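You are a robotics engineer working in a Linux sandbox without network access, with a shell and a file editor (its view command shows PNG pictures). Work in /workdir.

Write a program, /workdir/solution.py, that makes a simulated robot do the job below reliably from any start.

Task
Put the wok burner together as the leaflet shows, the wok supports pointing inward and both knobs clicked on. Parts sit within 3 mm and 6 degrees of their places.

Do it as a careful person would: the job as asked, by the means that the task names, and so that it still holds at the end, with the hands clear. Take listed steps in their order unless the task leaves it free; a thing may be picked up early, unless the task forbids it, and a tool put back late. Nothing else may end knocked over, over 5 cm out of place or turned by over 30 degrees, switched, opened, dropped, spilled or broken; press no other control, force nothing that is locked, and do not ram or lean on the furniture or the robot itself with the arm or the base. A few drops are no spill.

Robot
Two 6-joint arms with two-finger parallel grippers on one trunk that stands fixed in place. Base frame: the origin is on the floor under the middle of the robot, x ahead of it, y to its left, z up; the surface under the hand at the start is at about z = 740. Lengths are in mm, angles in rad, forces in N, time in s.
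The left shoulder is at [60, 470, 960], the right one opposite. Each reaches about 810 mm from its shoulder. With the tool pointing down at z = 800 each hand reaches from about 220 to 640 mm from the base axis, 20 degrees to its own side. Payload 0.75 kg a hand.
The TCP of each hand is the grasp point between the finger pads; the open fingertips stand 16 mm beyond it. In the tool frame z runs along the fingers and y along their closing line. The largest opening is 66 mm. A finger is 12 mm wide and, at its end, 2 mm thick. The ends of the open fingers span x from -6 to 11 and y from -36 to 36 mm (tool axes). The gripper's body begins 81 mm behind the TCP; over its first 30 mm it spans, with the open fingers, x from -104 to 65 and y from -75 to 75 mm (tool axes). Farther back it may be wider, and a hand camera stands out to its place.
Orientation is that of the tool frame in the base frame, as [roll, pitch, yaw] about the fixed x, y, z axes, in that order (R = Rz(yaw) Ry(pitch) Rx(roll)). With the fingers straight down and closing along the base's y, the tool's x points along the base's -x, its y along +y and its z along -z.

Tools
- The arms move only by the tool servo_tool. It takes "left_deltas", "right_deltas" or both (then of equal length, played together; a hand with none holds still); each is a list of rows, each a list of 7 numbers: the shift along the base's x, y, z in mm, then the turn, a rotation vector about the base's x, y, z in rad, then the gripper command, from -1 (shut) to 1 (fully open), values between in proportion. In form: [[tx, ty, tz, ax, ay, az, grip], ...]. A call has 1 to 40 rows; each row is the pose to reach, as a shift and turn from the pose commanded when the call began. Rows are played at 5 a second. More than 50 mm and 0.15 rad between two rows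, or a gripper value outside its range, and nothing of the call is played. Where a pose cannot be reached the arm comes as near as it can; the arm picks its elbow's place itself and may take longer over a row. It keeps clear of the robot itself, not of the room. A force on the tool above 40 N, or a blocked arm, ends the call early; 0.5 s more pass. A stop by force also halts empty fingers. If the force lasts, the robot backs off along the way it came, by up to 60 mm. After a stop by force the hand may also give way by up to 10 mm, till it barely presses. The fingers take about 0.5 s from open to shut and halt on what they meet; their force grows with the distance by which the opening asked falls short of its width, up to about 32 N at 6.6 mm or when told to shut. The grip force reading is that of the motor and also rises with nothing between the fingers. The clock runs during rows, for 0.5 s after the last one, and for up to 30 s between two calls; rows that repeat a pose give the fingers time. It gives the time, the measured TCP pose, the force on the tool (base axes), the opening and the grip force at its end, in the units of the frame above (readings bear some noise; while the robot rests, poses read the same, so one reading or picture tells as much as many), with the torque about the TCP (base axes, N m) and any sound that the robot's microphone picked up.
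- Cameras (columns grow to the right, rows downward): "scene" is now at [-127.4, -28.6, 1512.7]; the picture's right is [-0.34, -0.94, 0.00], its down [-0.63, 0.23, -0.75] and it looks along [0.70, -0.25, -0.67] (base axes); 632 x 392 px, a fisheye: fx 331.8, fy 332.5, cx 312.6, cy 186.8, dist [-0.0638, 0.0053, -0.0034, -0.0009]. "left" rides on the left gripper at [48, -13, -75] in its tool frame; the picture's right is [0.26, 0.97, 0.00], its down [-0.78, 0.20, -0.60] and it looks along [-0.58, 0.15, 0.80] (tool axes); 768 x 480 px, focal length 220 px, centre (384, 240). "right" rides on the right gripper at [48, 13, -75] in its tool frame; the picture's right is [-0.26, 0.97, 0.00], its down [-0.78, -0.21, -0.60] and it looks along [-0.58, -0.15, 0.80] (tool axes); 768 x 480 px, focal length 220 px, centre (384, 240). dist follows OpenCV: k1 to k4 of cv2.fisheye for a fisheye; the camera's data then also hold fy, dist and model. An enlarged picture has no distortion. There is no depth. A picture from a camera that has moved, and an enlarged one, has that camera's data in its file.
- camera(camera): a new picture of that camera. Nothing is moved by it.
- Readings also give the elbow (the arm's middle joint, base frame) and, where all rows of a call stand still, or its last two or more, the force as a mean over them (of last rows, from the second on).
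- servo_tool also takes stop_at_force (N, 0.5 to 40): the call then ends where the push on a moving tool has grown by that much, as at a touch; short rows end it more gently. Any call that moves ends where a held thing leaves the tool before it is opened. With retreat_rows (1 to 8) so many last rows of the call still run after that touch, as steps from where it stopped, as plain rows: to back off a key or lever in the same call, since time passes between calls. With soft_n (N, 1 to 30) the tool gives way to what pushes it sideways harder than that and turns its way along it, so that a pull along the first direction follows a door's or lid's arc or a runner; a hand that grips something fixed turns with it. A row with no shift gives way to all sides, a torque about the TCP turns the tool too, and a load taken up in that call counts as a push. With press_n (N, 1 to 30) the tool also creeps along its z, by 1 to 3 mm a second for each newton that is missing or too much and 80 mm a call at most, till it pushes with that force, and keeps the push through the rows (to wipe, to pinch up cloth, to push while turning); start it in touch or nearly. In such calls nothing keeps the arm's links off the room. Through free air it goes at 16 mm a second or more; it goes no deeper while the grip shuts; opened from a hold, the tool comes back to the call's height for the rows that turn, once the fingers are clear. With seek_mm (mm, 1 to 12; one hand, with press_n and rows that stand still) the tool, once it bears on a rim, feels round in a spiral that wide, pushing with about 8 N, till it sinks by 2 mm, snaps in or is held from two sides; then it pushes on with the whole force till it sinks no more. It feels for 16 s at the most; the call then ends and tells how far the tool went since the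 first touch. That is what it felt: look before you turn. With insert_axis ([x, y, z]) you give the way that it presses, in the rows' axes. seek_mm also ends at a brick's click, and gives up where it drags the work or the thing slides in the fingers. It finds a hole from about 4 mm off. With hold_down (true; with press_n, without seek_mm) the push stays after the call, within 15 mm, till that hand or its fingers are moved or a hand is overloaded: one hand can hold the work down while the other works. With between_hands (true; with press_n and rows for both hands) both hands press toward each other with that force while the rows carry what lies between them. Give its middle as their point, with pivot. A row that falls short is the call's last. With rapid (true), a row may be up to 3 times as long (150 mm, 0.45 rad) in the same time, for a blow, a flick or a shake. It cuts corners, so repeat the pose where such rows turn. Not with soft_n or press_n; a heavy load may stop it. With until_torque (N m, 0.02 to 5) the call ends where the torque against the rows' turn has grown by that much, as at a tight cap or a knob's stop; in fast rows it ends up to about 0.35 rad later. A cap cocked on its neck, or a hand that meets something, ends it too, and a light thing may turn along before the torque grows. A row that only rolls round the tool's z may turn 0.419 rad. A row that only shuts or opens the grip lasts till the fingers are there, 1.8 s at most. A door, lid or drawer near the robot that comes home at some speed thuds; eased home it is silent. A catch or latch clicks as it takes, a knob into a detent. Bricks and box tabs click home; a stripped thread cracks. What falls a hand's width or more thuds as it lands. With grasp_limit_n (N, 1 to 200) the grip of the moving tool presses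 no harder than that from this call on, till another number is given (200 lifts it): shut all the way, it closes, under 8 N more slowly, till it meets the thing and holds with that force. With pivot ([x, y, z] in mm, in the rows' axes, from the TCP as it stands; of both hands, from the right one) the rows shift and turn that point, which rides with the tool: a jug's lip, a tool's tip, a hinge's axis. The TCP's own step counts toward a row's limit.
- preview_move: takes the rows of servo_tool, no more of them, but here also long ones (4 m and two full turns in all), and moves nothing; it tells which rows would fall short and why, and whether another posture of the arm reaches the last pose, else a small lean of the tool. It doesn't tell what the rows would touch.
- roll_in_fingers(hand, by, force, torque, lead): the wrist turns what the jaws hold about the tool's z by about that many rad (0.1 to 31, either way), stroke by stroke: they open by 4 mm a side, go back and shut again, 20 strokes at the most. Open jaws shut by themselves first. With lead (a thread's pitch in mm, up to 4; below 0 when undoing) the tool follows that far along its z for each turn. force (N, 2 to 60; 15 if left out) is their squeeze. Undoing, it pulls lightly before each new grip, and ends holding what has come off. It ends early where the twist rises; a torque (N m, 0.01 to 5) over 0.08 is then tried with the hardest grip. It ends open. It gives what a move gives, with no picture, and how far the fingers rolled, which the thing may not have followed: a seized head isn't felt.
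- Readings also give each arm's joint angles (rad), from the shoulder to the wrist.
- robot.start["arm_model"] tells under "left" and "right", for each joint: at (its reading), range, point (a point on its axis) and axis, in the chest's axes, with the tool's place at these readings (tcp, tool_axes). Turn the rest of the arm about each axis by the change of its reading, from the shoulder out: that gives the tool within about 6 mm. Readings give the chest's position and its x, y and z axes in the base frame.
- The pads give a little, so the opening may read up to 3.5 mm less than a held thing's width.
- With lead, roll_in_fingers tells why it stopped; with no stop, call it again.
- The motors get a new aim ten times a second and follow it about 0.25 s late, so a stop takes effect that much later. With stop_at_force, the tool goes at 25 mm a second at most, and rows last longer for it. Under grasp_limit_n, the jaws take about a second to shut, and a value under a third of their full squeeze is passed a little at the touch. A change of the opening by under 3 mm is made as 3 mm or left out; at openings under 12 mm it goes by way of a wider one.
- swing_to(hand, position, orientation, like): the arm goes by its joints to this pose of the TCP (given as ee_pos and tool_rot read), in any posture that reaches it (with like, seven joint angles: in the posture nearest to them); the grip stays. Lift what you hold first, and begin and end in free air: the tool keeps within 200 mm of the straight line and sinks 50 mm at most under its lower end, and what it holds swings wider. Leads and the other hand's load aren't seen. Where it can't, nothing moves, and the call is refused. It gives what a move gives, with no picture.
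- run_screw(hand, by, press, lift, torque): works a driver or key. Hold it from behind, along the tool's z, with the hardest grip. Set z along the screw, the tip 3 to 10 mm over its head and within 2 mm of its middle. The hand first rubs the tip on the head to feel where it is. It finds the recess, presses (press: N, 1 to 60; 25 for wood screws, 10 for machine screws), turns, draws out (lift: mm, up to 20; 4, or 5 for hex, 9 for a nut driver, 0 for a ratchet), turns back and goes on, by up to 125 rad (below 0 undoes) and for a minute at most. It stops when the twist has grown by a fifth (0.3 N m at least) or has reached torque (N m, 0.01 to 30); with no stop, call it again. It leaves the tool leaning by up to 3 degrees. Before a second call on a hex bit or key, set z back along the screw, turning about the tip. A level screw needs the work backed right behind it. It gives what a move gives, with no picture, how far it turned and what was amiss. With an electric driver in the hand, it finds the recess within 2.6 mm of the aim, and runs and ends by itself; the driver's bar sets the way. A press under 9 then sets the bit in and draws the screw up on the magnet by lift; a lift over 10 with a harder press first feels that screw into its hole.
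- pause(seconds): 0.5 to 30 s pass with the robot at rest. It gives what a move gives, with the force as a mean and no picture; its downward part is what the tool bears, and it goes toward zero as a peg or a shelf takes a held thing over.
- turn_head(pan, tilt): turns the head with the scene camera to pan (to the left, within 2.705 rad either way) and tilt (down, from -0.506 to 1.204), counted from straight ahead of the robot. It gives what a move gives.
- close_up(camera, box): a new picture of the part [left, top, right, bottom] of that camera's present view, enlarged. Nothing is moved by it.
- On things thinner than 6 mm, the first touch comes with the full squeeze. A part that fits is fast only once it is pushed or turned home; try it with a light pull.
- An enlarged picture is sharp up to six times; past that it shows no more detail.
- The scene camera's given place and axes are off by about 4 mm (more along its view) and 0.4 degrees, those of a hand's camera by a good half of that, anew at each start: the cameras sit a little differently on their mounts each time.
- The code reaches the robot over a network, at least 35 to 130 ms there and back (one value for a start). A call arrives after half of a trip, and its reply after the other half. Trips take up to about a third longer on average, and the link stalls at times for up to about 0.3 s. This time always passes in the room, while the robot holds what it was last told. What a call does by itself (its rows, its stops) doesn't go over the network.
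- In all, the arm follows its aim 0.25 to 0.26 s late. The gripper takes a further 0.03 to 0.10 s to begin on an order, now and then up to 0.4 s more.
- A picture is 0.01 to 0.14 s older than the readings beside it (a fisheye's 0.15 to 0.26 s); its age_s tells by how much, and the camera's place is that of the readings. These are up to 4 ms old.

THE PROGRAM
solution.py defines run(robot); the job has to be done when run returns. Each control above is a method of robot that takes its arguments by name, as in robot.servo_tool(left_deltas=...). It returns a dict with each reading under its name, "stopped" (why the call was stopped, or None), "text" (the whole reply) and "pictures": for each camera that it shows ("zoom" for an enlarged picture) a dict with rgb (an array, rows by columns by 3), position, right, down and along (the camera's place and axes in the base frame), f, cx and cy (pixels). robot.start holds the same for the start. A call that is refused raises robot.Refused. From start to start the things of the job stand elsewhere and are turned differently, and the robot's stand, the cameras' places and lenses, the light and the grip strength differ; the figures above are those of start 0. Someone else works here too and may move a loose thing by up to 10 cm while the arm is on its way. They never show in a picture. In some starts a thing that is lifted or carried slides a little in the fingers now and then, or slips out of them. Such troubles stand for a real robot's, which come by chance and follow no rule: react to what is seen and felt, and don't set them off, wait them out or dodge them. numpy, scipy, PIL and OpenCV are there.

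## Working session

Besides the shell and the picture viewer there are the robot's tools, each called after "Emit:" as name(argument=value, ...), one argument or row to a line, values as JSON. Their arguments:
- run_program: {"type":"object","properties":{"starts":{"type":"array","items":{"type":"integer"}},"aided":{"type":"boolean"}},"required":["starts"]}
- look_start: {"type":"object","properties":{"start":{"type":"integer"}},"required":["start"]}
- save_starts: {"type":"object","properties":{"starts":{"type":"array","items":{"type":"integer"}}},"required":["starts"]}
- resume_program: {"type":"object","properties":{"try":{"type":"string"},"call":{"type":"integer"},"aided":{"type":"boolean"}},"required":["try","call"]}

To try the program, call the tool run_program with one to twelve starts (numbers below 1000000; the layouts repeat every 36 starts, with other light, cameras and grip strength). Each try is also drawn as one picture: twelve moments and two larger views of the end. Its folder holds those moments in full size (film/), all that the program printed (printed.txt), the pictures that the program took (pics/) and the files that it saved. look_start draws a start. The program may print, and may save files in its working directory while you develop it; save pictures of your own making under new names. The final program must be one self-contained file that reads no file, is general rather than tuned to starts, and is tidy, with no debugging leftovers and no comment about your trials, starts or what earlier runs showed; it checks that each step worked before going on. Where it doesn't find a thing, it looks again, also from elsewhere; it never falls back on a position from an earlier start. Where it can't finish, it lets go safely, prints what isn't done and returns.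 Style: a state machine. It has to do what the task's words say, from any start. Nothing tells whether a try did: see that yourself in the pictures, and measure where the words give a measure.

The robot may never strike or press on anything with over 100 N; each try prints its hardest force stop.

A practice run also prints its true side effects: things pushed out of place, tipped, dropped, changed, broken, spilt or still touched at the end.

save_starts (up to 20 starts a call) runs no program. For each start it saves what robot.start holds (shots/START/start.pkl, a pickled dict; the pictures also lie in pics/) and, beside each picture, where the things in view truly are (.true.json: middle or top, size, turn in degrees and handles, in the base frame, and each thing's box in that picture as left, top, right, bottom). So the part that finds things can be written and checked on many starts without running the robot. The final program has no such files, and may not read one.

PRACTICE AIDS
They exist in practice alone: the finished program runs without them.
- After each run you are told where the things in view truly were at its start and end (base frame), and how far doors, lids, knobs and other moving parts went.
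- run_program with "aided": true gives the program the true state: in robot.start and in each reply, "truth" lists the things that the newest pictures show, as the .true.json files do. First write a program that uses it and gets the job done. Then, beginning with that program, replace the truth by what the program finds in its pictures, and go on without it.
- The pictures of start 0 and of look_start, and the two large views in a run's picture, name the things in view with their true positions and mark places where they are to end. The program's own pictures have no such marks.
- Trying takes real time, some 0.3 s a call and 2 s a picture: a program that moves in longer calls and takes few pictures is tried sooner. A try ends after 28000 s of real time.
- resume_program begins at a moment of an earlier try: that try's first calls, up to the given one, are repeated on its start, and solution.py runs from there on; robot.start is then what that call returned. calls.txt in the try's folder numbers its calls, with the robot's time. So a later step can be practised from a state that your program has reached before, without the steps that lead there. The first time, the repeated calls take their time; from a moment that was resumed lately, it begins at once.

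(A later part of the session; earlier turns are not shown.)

View /workdir/v/m.png

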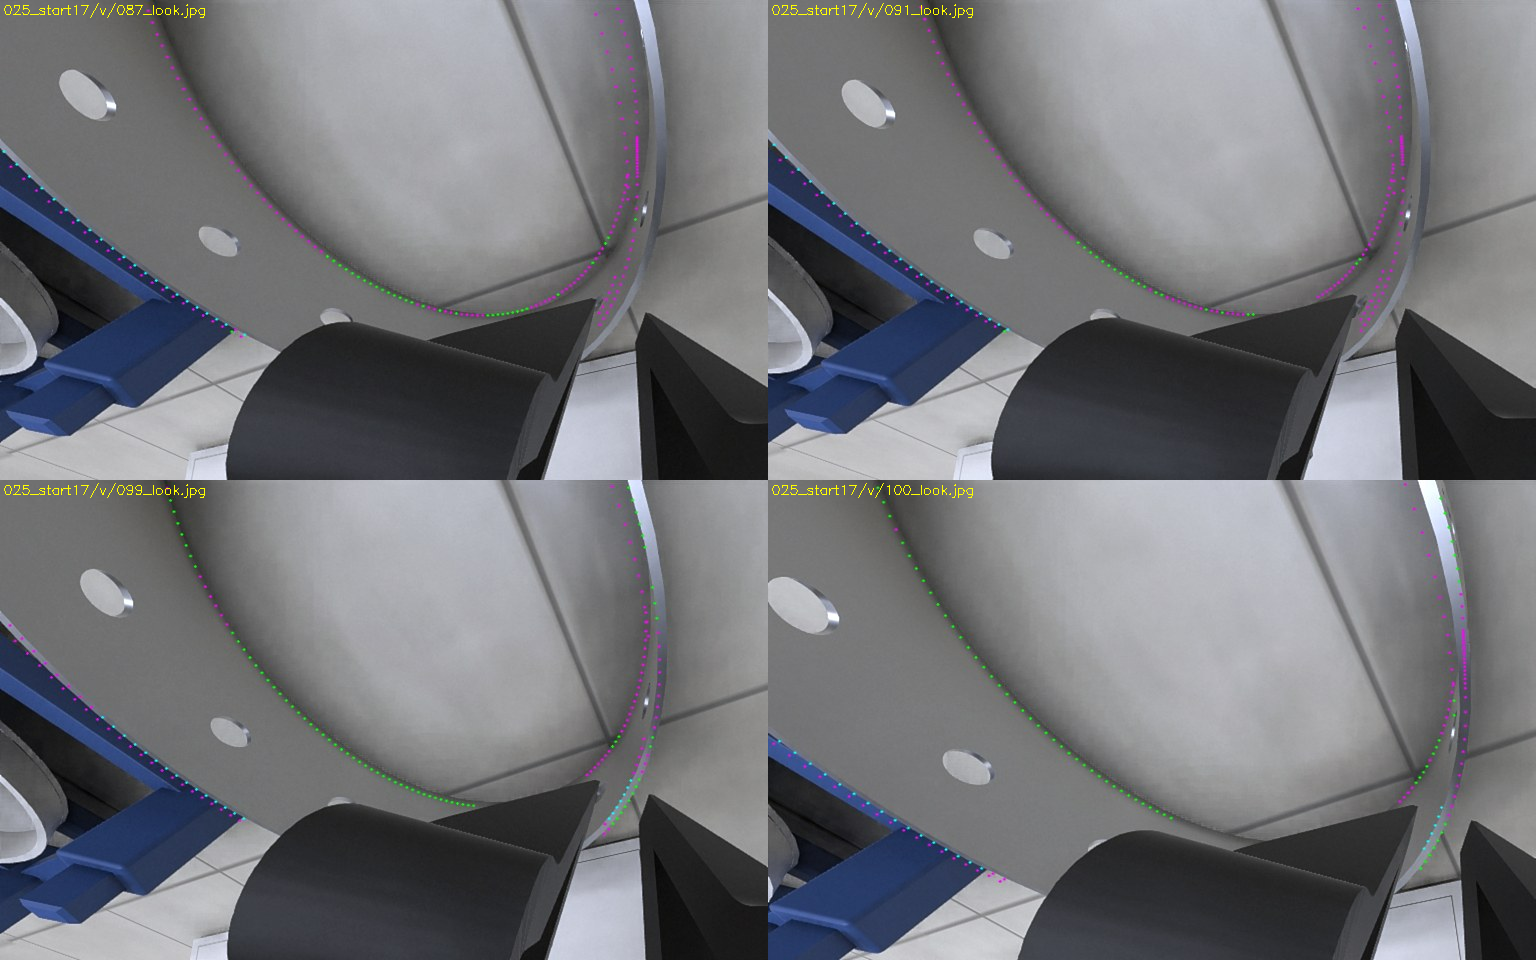

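```bash
cd /workdir && wc -l src/*.py && cat src/i_task.py
```

```text
    84 src/a_geom.py
   122 src/b_shape.py
   250 src/c_vision.py
   175 src/d_parts.py
   266 src/e_arm.py
   121 src/f_eyes.py
   277 src/g_plan.py
   176 src/h_scene.py
   642 src/i_task.py
  2113 total


# ---------------------------------------------------------------- the job

EASY = 4.5                                  # a plan that costs less needs no second grip
PATIENCE = 12                               # so many setbacks in a row, and the job is given up
FIXED = spread(0.05, 0.05, 0.02, 0.02)
FINGERTIP = np.array([4.0, 0.0, 16.0])


def seats_of(kind, frame, head=None):
    """Where the parts of a kind belong, in order of their numbers."""
    if head is None:
        head = frame @ upright(0, 0, RAIL_TOP + 3, math.pi / 2)
    if kind is LARGE_CAP:
        return [head @ pose(UP * PIN_FOOT)]
    if kind is SMALL_CAP:
        return [head @ upright(0, 0, PIN_FOOT, k * math.pi / 3) @ pose((PIN_CIRCLE, 0, 0)) for k in range(6)]
    if kind is SUPPORT:
        return [frame @ upright(0, 0, PEG_FOOT, k * math.pi / 2) @ upright(POST, POST, 0, math.pi / 4) for k in range(4)]
    if kind in KNOBS:
        return [frame @ pose((STEM_X, STEM_Y if kind is RED_KNOB else -STEM_Y, KNOB_FOOT))]
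    return [head if kind is HEAD else frame @ pose(UP * RAIL_TOP)]


def misfit(kind, seat, T):
    """How a part at T misses its seat: aside (mm), above (mm), by tilt and by turn (rad)."""
    D = inv(seat) @ T
    turn = wrap(yaw_of(D), 2 * math.pi / kind.turns) if kind.turns else 0.0
    return norm(D[:2, 3]), D[2, 3], angle_between(D[:3, 2], UP), abs(turn)


def aligned(kind, seat, T):
    """The seat, turned as nearly like T as the part's symmetry allows."""
    yaw = yaw_of(inv(seat) @ T)
    return seat @ upright(0, 0, 0, yaw - (wrap(yaw, 2 * math.pi / kind.turns) if kind.turns else 0.0))


def turned_from(kind, A, B):
    """By what angle a part at B is turned from one at A, as far as its symmetry lets that be seen."""
    return max(misfit(kind, A, B)[2:])


class Builder:
    """The state machine: each state is a method that returns the next one."""

    def __init__(self, robot):
        self.robot = robot
        self.arms = [Arm(robot, side) for side in SIDES]
        self.cameras = {arm: HandCamera(arm) for arm in self.arms}
        self.scene = Scene(robot)
        self.plan = None
        self.grasp = None                 # the tool's pose in the frame of the part that it holds
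        self.misses = 0                   # how often the part in hand has failed to go on
        self.setbacks = 0                 # since a part last went on
        self.reviews = 0

    # ------------------------------------------------------------ shorthands

    @property
    def arm(self):
        return self.plan.arm

    @property
    def camera(self):
        return self.cameras[self.plan.arm]

    @property
    def part(self):
        return self.plan.part

    @property
    def kind(self):
        return self.plan.part.kind

    @property
    def held(self):
        """Where the part is that is being put on."""
        return self.part.pose if self.grasp is None else self.arm.tool @ inv(self.grasp)

    @property
    def seat(self):
        """The pose at which that part is to end."""
        return aligned(self.kind, self.seats(self.kind)[self.plan.seat], self.held)

    @property
    def height(self):
        """How far it is above that."""
        return misfit(self.kind, self.seat, self.held)[1]

    def seats(self, kind):
        heads = self.scene.seated(HEAD) if kind in CAPS else []
        return seats_of(kind, self.scene.frame.pose, *(head.pose for head in heads))

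    def free_seats(self, kind):
        taken = {part.seat for part in self.scene.seated(kind)}
        return {number: seat for number, seat in enumerate(self.seats(kind)) if number not in taken}

    def relief(self, without=None):
        return Relief([thing for thing in self.scene.things if thing is not without])

    def screens(self, thing, *without):
        """What may hide part of a thing."""
        return [other.body for other in (self.scene.frame, *self.scene.parts) if other not in (thing, *without)
                and norm(other.middle - thing.middle) < other.kind.radius + thing.kind.radius + 60]

    def seating_plans(self, kind, parts):
        """The best direct plan for the seat that is hardest to reach and, if that is hard, plans with a second grip."""
        seats, reliefs = self.free_seats(kind), {part: self.relief(part) for part in parts}
        direct = sorted((plan for part in parts for plan in direct_plans(self.arms, part, seats, reliefs[part])),
                        key=lambda plan: -plan.cost)
        bests = {plan.seat: plan for plan in direct}.values()
        easy = [plan for plan in bests if plan.cost < EASY]
        if easy:
            return [max(easy, key=lambda plan: plan.cost)]
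        relays = [relay_plan(self.arms, part, seats, self.scene.frame, reliefs[part]) for part in parts]
        return [*bests, *(dataclasses.replace(plan, cost=plan.cost + 2 + self.setbacks) for plan in relays)]

    # ------------------------------------------------------------ motions

    def travel(self, arm, goal):
        for other in self.arms:
            if other is not arm:
                self.park(other)
        points = gripper_points(max(arm.opening, arm.gap))
        if self.grasp is None:
            up, across = route(arm, goal, self.relief(), points)
            arm.follow(up + across, 36.0)
            return
        points = np.vstack([points, apply(inv(self.grasp), self.kind.shape.edges[::4, :3])])
        for leg in route(arm, goal, self.relief(self.part), points):      # a load may keep the arm from rising
            arm.follow(leg, 26.0)

    def park(self, arm):
        if not arm.parked:
            up, across = route(arm, arm.home, self.relief(), gripper_points(arm.gap))
            arm.follow(up + across)
            arm.swing_home()

    def way_out(self, tool):
        """The direction from a grip back along the surface that is gripped."""
        return unit(UP - tool[:3, 1] * tool[2, 1]) if self.kind.slant else UP

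    def let_go(self):
        arm = self.arm
        arm.fingers(max(openings(self.kind)[1], arm.gap + 7))
        arm.bear(0.0)
        self.grasp = None
        arm.glide(shifted(arm.tool, self.way_out(arm.tool) * HOVER))

    # ------------------------------------------------------------ checks

    def pinches(self):
        """Whether the fingers are about as far apart as the part is wide."""
        return max(self.kind.width - 7, 0.7) < self.arm.gap < self.kind.width + 4

    def check_hold(self, view):
        """Measures anew how the part lies in the fingers; false if it is no longer there."""
        screens = [thing.body for thing in self.scene.things if thing.seat is not None or thing is self.scene.frame]
        grasp, quality = self.camera.measure(view, self.kind, self.grasp, screens)
        change = self.grasp @ inv(grasp)  # dev
        trace("  hold", quality, "gap", self.arm.gap, change[:3, 3], np.degrees(rotvec(change)))  # dev
        if quality > 0.4:
            self.grasp = grasp
        show("hold", view, [(self.kind.shape, self.held)] + ([t.body for t in self.scene.seated(HEAD)] if self.kind in CAPS else [self.scene.frame.body]), [self.camera.fingers] + screens)  # dev
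        return self.pinches()

    def look_at_assembly(self, view, span=0.0):
        """Brings the arm's errors, and the head's pose if caps go on, up to date."""
        camera, frame = self.camera, self.scene.frame
        held = [(self.kind.shape, self.held)]
        quality = camera.locate(view, frame, FIXED, self.screens(frame, self.part) + held, span)
        if self.kind in CAPS:
            head = self.scene.seated(HEAD)[0]
            yaws = np.arange(-28, 29, 4) * DEG if span else (0,)
            trace("  frame", quality)  # dev
            quality = camera.locate(view, head, spread(0.4, 0.2, 0.4, 4), self.screens(head, self.part, frame) + held,
                                    min(span, 3), yaws)
            for cap in self.scene.seated(LARGE_CAP) + self.scene.seated(SMALL_CAP):
                cap.pose = self.seats(cap.kind)[cap.seat]
            trace("  head", (inv(frame.pose) @ head.pose)[:3, 3], np.degrees(rotvec(inv(frame.pose) @ head.pose)))  # dev
        trace("  assembly", quality, self.arm.errors * 1e3)  # dev
        return quality

    def sight(self):
        """Looks at the held part and its seat in one picture; false if the part is gone."""
        kind = self.kind
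        view = self.camera.take(np.vstack([Thing(kind, self.held).bounds(8), Thing(kind, self.seat).bounds(20)]))
        if not self.look_at_assembly(view):
            self.look_at_assembly(self.camera.take(), 12)
        return self.check_hold(view)

    # ------------------------------------------------------------ states: finding things

    def begin(self):
        for arm in self.arms:
            arm.swing_home()
        for pan, tilt in ((-0.1, 0.88), (0.25, 0.8), (-0.45, 0.8)):
            self.robot.turn_head(pan=pan, tilt=tilt)
            if self.scene.find_frame():
                self.scene.survey()
                return self.calibrate
        return self.finish

    def calibrate(self):
        """Each hand looks at the frame from two sides, to learn how its readings err."""
        frame = self.scene.frame
        for arm, camera in self.cameras.items():
            away = frame.middle - arm.chain.shoulder
            heading, far = math.atan2(away[1], away[0]), norm(away[:2])
            for swerve in (-0.4, 0.4):
                place = arm.chain.shoulder + spin(heading, 2)[:, 0] * min(far - 90, 590)
                self.travel(arm, pose((*place[:2], TABLE + 190), tool_turn(heading + swerve, 15 * DEG)))
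                if swerve < 0:
                    camera.adjust(frame.middle)
                view = camera.take()
                camera.locate(view, frame, FIXED, self.screens(frame), 48, np.arange(-9, 10, 3) * DEG)
                quality = camera.locate(view, frame, FIXED, self.screens(frame))
                trace("calibrate", arm.side, quality, arm.errors * 1e3, (camera.mount - camera.given)[:3, 3])  # dev
                show("calibrate", view, [frame.body], [camera.fingers])  # dev
        return self.look_around

    def survey(self):
        for arm in self.arms:
            self.park(arm)
        self.scene.survey()
        return self.look_around

    def look_around(self):
        """Looks with the hands' cameras for the parts that the scene camera has not shown."""
        for (x, y), arm in itertools.product(((300, 300), (540, 380), (480, 100), (200, 80)), self.arms):
            if not any(self.scene.missing(kind) for kind in STEPS):
                break
            place = np.array([x, math.copysign(y, arm.chain.shoulder[1]), TABLE + 230])
            heading = 0.6 * math.atan2(place[1] - arm.chain.shoulder[1], x - arm.chain.shoulder[0])
            self.travel(arm, pose(place, tool_turn(heading, -5 * DEG)))
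            camera = self.cameras[arm]
            view = camera.take()
            camera.locate(view, self.scene.frame, FIXED, self.screens(self.scene.frame), 12)
            self.scene.take_stock(view, [camera.fingers])
            trace("look around", arm.side, place, [k.name for k in STEPS if self.scene.missing(k)])  # dev
            show("around", view, [thing.body for thing in self.scene.parts + [self.scene.frame]], [camera.fingers])  # dev
        return self.choose

    def take_stock(self):
        """With the hands out of the way, makes sure that nothing has been moved."""
        for arm in self.arms:
            self.park(arm)
        return self.choose if self.scene.unchanged() else self.survey

    def choose(self):
        """Plans the next step of the leaflet."""
        kind = next((kind for kind in STEPS if self.free_seats(kind)), None)
        if kind is None:
            return self.review
        if self.setbacks > PATIENCE:
            return self.finish
        loose = self.scene.loose(kind)
        fallen = [part for part in loose if not part.stands]
        plans = [righting_plan(self.arms, part, self.scene.frame, self.relief(part)) for part in fallen[:1]]
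        if not any(np.isfinite(plan.cost) for plan in plans):
            plans = self.seating_plans(kind, [part for part in loose if part.stands])
        plan = min(plans, key=lambda plan: plan.cost, default=None)
        if plan is None or not np.isfinite(plan.cost):
            trace("NO PLAN", kind.name)  # dev
            self.setbacks += 3
            return self.survey
        self.plan = plan
        trace("==", kind.name, plan.arm.side, plan.part.pose[:2, 3], "seat", plan.seat, "spot", None if plan.spot is None else plan.spot[:2, 3], "lean", math.degrees(angle_between(-plan.grasp[:3, 2], UP)), "cost", plan.cost)  # dev
        return self.approach

    # ------------------------------------------------------------ states: fetching a part

    def approach(self):
        """Brings the hand over the part, and makes sure that the part lies as it was believed to."""
        arm, camera, part, kind = self.arm, self.camera, self.part, self.kind
        goal = part.pose @ self.plan.grasp
        arm.opening = openings(kind)[0]
        self.travel(arm, shifted(goal, self.way_out(goal) * HOVER))
        view, believed = camera.take(part.bounds(28)), part.pose
        looseness = spread(3, 0.2, 0.1, 5) if part.stands else spread(4, 1, 3, 10)
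        if kind.tumbles and kind.heights(believed)[0] < TABLE + 5:
            screens, covariance = [camera.fingers, *self.screens(part)], spread(5, 3, 1.5, 5)
            same = settle(view, kind, scan(view, kind.shape, [believed], 20, 2.5)[0], screens, covariance)
            other = recognise(view, kind, part.middle, 20, kind.rests, screens, covariance)
            trace("recognise", same.quality, other.quality, other.thing.pose[2, :3], turned_from(kind, believed, other.thing.pose) / DEG)  # dev
            if other.quality > max(0.55, same.quality + 0.04) and turned_from(kind, believed, other.thing.pose) > 12 * DEG:
                show("other", view, [other.thing.body], [camera.fingers])  # dev
                part.pose = other.thing.pose
                self.setbacks += 0.5
                return self.choose
        quality = camera.locate(view, part, looseness, self.screens(part), 20, (-0.12, 0, 0.12) if kind.turns else (0,), 0.5)
        trace("look", quality, (part.pose - believed)[:3, 3], (arm.tool - part.pose @ self.plan.grasp)[:3, 3], arm.errors * 1e3)  # dev
        show("look", view, [part.body], [camera.fingers])  # dev
        return self.descend if quality else self.lose_part

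    def descend(self):
        """Comes down to just above the part, looks again, and goes on till the fingers are round it."""
        arm, camera, part = self.arm, self.camera, self.part
        goal = part.pose @ self.plan.grasp
        way_out = self.way_out(goal)
< truncated lines 313-340 >
...ply(inv(self.grasp), UP * kind.height / 2))
        self.misses = 0
        for hand in self.arms:
            hand.heard = ""
        arm.glide(shifted(arm.tool, UP * 18), 6.0)
        if self.held[2, 3] < part.pose[2, 3] + 5:
            return self.give_back
        arm.glide(shifted(arm.tool, UP * 14))
        if not self.check_hold(self.camera.take(Thing(kind, self.held).bounds(10))):
            return self.drop_out
        return self.carry if self.plan.seat is not None else self.set_down

    def give_back(self):
        """The arm cannot lift the part from here."""
        trace("GIVE BACK")  # dev
        self.arm.shunned.append(self.arm.joints)
        self.arm.nudge(shifted(self.part.pose, -UP * 2) @ self.grasp, 4.0)
        self.let_go()
        self.setbacks += 1
        return self.choose

    def drop_out(self):
        """The fingers do not hold the part."""
        trace("DROP OUT gap", self.arm.gap)  # dev
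        self.let_go()
        return self.lose_part

    def lose_part(self):
        """The part is not where it was believed to be."""
        trace("LOST")  # dev
        self.scene.parts.remove(self.part)
        self.scene.fallen.add(self.kind)
        self.setbacks += 1
        return self.survey

    def put_aside(self):
        """Finds a place on the table for a part that will not go on as it is held."""
        kind, relief = self.kind, self.relief(self.part)
        spots = some_of(free_spots(self.scene.frame, relief, kind.radius + 20, kind.wall + 40), 80)
        meant = self.plan.grasp if self.part.stands else self.grasp
        cost, spot = unloading_spot(self.arm, kind, self.grasp, meant, spots, relief)
        trace("PUT ASIDE", cost, spot[:3, 3], spot[2, :3])  # dev
        if np.isinf(cost):
            return self.bring_back
        self.plan.seat, self.plan.spot, self.plan.landing = None, spot, upright(*spot[:2, 3], TABLE, yaw_of(spot))
        self.setbacks += 2
        return self.set_down

    def bring_back(self):
        """Takes the part back to where it came from."""
        self.travel(self.arm, shifted(self.part.pose @ self.plan.grasp, UP * 30))
        self.arm.glide(shifted(self.arm.tool, -UP * (self.kind.heights(self.held)[0] - TABLE)), 6.0)
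        self.let_go()
        self.setbacks += 2
        return self.take_stock

    def set_down(self):
        arm, kind, spot = self.arm, self.kind, self.plan.spot
        if not kind.turns and self.plan.landing is None:
            turned, cost = easiest_turn(arm, kind, spot, self.grasp, self.relief(self.part), 72)
            spot = turned if np.isfinite(cost) else spot
        self.travel(arm, shifted(spot, UP * 25) @ self.grasp)
        if not self.check_hold(self.camera.take(Thing(kind, self.held).bounds(10))):
            return self.drop_out
        arm.glide(shifted(spot, UP * 8) @ self.grasp, 8.0)
        arm.nudge(shifted(spot, UP * -3) @ self.grasp)
        trace("set down", (inv(spot) @ self.held)[:3, 3])  # dev
        self.part.pose = spot if self.plan.landing is None else self.plan.landing
        self.setbacks += 0.5
        self.let_go()
        return self.take_stock

    # ------------------------------------------------------------ states: putting it on

    def carry(self):
        arm, kind = self.arm, self.kind
        seat, relief = self.seats(kind)[self.plan.seat], self.relief(self.part)
        target, cost = easiest_turn(arm, kind, seat, self.grasp, relief, kind.turns or 72)
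        if not np.isfinite(cost) and not self.has_slipped():
            target, cost = easiest_turn(arm, kind, seat, self.plan.grasp, relief, kind.turns or 72)
        trace("carry cost", cost)  # dev
        if not np.isfinite(cost):
            return self.put_aside
        self.travel(arm, shifted(target, UP * (kind.entry + 18)) @ self.grasp)
        view = self.camera.take()
        self.look_at_assembly(view, 12)
        show("wide", view, [self.scene.frame.body], [self.camera.fingers, (kind.shape, self.held)] + self.screens(self.scene.frame, self.part))  # dev
        return self.line_up

    def has_slipped(self):
        """Whether the part lies in the fingers much unlike it was meant to."""
        meant = self.plan.grasp
        return norm(apply(self.grasp, PINCH) - apply(meant, PINCH)) > 6 or angle_between(self.grasp[2, :3], meant[2, :3]) > 8 * DEG

    def line_up(self):
        """Brings the part right over its seat, by eye."""
        arm, kind = self.arm, self.kind
        for _ in range(6):
            if not self.sight():
                return self.drop_out
            aside, height, tilt, turn = misfit(kind, self.seat, self.held)
            trace("line up", (inv(self.seat) @ self.held)[:3, 3], "tilt", tilt / DEG, "turn", turn / DEG)  # dev
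            if self.has_slipped() and np.isinf(toil(arm, (self.seat @ self.grasp)[None], self.relief(self.part), arm.gap + 5)[0]):
                return self.put_aside
            if aside < 1.7 and height < kind.entry + 7 and max(tilt, turn) < 2 * DEG:
                break
            arm.nudge(self.seat @ pose(UP * (kind.entry + 4)) @ self.grasp, 3.0, height > kind.entry + 1)
        return self.enter if kind in SNUG else self.lower

    def aim_at(self, height):
        """Moves the part to a height over its seat; the more often it has missed, the farther round that."""
        spiral = 0.55 * math.sqrt(max(self.misses - 1, 0)) * spin(2.4 * self.misses, 2)[:, 0]
        self.arm.nudge(self.seat @ pose(spiral + UP * height) @ self.grasp)
        trace("lower", height, (inv(self.seat) @ self.held)[:3, 3])  # dev

    def enter(self):
        """Sets a snug part on its peg and bears straight down, a little more each time, till it slips on."""
        self.aim_at(self.kind.entry - 3)
        for _ in range(5):
            if self.height < self.kind.entry - 5.5:
                return self.lower
            self.arm.push(-UP * 1.5, self.held[:3, 3], 3)
        return self.lower if self.height < self.kind.entry - 5 else self.check_depth

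    def lower(self):
        """Lowers the part in short steps, so that it bears only lightly on whatever stops it."""
        entry, floor = self.kind.entry, 2.0 if self.kind in KNOBS else -3.0
        height, stalls = min(self.height, entry), 0
        while height > floor + 4.5 and stalls < 2:
            self.aim_at(max(height - (7 if height > entry - 10 else 12), floor))
            height, stalls = min(self.height, height), 0 if self.height < height - 2.5 else stalls + 1
        return self.check_depth

    def check_depth(self):
        """Looks whether the part has gone on; if not, lifts it to try again."""
        arm, kind = self.arm, self.kind
        if not self.sight():
            return self.drop_out
        aside, height, tilt, _ = misfit(kind, self.seat, self.held)
        trace("lowered", (inv(self.seat) @ self.held)[:3, 3], "tilt", tilt / DEG)  # dev
        if height < kind.entry - 6.5 and aside < 2.5:
            return {SMALL_CAP: self.true_up, RING: self.centre, SUPPORT: self.centre}.get(kind, self.release)
        self.misses += 1
        arm.glide(shifted(arm.tool, UP * (kind.entry + 6 - height)), 4.0)
        if self.misses < 6:
            return self.line_up
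        arm.shunned.append(arm.joints)
        return self.put_aside

    def true_up(self):
        """The head turns easily on its spigot. The cap in hand serves as a handle to turn it back."""
        place = min(seats_of(SMALL_CAP, self.scene.frame.pose), key=lambda seat: norm(seat[:3, 3] - self.seat[:3, 3]))
        along = unit(np.cross(UP, place[:3, 3] - self.scene.frame.pose[:3, 3]))
        for excess in (0.4, 1.4, 2.4, 3.4):
            off = along @ (place[:3, 3] - self.seat[:3, 3])
            if abs(off) < 1.5:
                break
            self.arm.nudge(shifted(self.seat, along * (off + math.copysign(excess, off))) @ self.grasp)
            self.sight()
            trace("true up", off, along @ (place[:3, 3] - self.seat[:3, 3]))  # dev
        return self.release

    def centre(self):
        """Moves a part that has play on its seat to the middle of that play."""
        for _ in range(4):
            aside, _, _, turn = misfit(self.kind, self.seat, self.held)
            if aside < (1.1 if self.kind is RING else 2.0) and turn < 1.2 * DEG:
                break
            self.arm.nudge(self.seat @ self.grasp)
            if not self.sight():
                return self.drop_out
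            trace("centre", (inv(self.seat) @ self.held)[:3, 3], yaw_of(inv(self.seat) @ self.held) / DEG)  # dev
        return self.release

    def release(self):
        self.part.pose = self.seat
        self.plan.grasp = self.grasp
        self.let_go()
        return self.inspect

    def revisit(self):
        """Brings the hand that gets there most easily over the part that has just been put on."""
        kind, part, relief = self.kind, self.part, self.relief(self.part)
        plans = [Plan(*cheapest(kind, taking_costs(arm, kind, part.pose, relief)), arm, part, self.plan.seat) for arm in self.arms]
        self.plan = min(plans, key=lambda plan: plan.cost)
        self.arm.opening = openings(kind)[0]
        self.travel(self.arm, shifted(part.pose @ self.plan.grasp, UP * HOVER))
        self.look_at_assembly(self.camera.take(), 12)
        return self.inspect

    def inspect(self):
        """Makes sure that the part sits as it should."""
        part, camera = self.part, self.camera
        self.look_at_assembly(camera.take())
        view = camera.take(part.bounds(12))
        self.look_at_assembly(view)
        part.pose, screens = self.seat, [camera.fingers, *self.screens(part)]
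        log_fit("placed", view, [part.body], screens, pivot=part.middle)  # dev
        match = fit(view, [part.body], part.middle, spread(1, 2, 1.5, 4), (4, 2.5, 1.2, 0.8), screens)
        if match.quality < 0.4:
            starts = [pose(UP * z) for z in np.arange(0, part.kind.entry + 4, 4)]
            match = search(view, [part.body], part.middle, spread(2, 2, 4, 4), starts, screens)
        part.pose = match.motion @ part.pose
        aside, height, tilt, turn = misfit(part.kind, self.seat, part.pose)
        trace("placed", match.quality, (inv(self.seat) @ part.pose)[:3, 3], np.degrees(rotvec(inv(self.seat) @ part.pose)))  # dev
        show("placed", view, [part.body], screens)  # dev
        if match.quality < 0.3:
            return self.lose_part
        if aside < 2.7 and height < 5 and tilt < 4 * DEG and turn < (3 if self.setbacks < 6 else 5) * DEG:
            return self.press if part.kind in KNOBS and not self.snapped else self.tick_off
        trace("NOT SEATED")  # dev
        self.setbacks += 2
        return self.approach if self.setbacks <= PATIENCE else self.finish

    def press(self):
        """Pushes a knob home with the shut fingers, harder and harder till it snaps."""
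        arm, top = self.arm, apply(self.seat, UP * self.kind.height)
        arm.fingers(0)
        for _ in range(2):
            arm.nudge(shifted(arm.tool, top + UP * 5 - apply(arm.tool, FINGERTIP)), 4.0, free=True)
            arm.nudge(shifted(arm.tool, top + UP * 5 - apply(arm.tool, FINGERTIP)), free=True)
            arm.nudge(shifted(arm.tool, top - apply(arm.tool, FINGERTIP)))
            touching = arm.command
            for _ in range(10):
                if self.snapped or norm(arm.force) > 33:
                    break
                arm.push(-UP * (4 if norm(arm.force) < 25 else 2.5), top)
                trace("push", apply(arm.tool, FINGERTIP) - top, arm.force)  # dev
            arm.play([touching])
            arm.glide(shifted(arm.tool, UP * 35))
            if self.snapped:
                return self.tick_off
            self.look_at_assembly(self.camera.take())
        arm.shunned.append(arm.joints)
        self.setbacks += 3
        return self.revisit if self.setbacks <= PATIENCE else self.finish

    @property
    def snapped(self):
        return any(sound in arm.heard for arm in self.arms for sound in ("snap", "click"))

    def tick_off(self):
        self.part.seat = self.plan.seat
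        self.setbacks = 0
        return self.take_stock

    def review(self):
        """Looks at the finished burner. A support that has been brushed and turned is gone back to."""
        supports, self.reviews = self.scene.seated(SUPPORT), self.reviews + 1
        for part, angle in zip(supports, self.scene.twists(supports)):
            turn = misfit(SUPPORT, self.seats(SUPPORT)[part.seat], part.pose @ upright(0, 0, 0, angle))[3]
            if turn > 3.3 * DEG and self.reviews < 6:
                self.plan = dataclasses.replace(self.plan, part=part, seat=part.seat)
                part.seat = None
                return self.revisit
        return self.finish

    # ------------------------------------------------------------ states: trouble and the end

    def back_off(self):
        """After a move that was cut short: up and away, and then on with what was being done."""
        self.setbacks += 1
        if self.setbacks > PATIENCE + 7:
            return None
        for arm in self.arms:
            if arm.parked:
                arm.swing_home()          # a stop resets the commanded poses of both arms
        holding = self.grasp is not None and self.pinches()
        if holding and self.setbacks > PATIENCE + 2:
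            return self.abandon
        if holding and norm((self.held - self.part.pose)[:2, 3]) < 20:
            return self.give_back
        for arm in self.arms:
            if not arm.parked:
                arm.retreat()
        if holding:
            return self.carry if self.plan.seat is not None and self.setbacks < 5 else self.put_aside
        if self.grasp is not None:
            return self.drop_out
        if self.plan and self.part in self.scene.loose() and self.kind.heights(self.part.pose)[0] > TABLE + 10:
            return self.revisit if self.setbacks <= PATIENCE else self.finish
        return self.survey if self.scene.frame else self.finish

    def abandon(self):
        """Sets the part down on whatever is under it."""
        drop = self.relief(self.part).headroom(apply(self.held, self.kind.shape.edges[:, :3]))[0]
        with contextlib.suppress(Blocked):
            self.arm.glide(shifted(self.arm.tool, -UP * drop), 8.0)
        self.let_go()
        return self.finish

    def finish(self):
        for arm in self.arms:
            self.park(arm)
        return None

    def report(self):
        for kind in STEPS:
            missing = kind.count - len(self.scene.seated(kind))
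            if missing:
                print(f"not done: {missing} x {kind.name}")


def run(robot):
    builder = Builder(robot)
    state = builder.begin
    while state:
        try:
            state = state()
        except (Blocked, robot.Refused) as why:
            trace("BLOCKED", state.__name__, str(why))  # dev
            state = builder.back_off
    builder.report()
    flush_logs()  # dev
```

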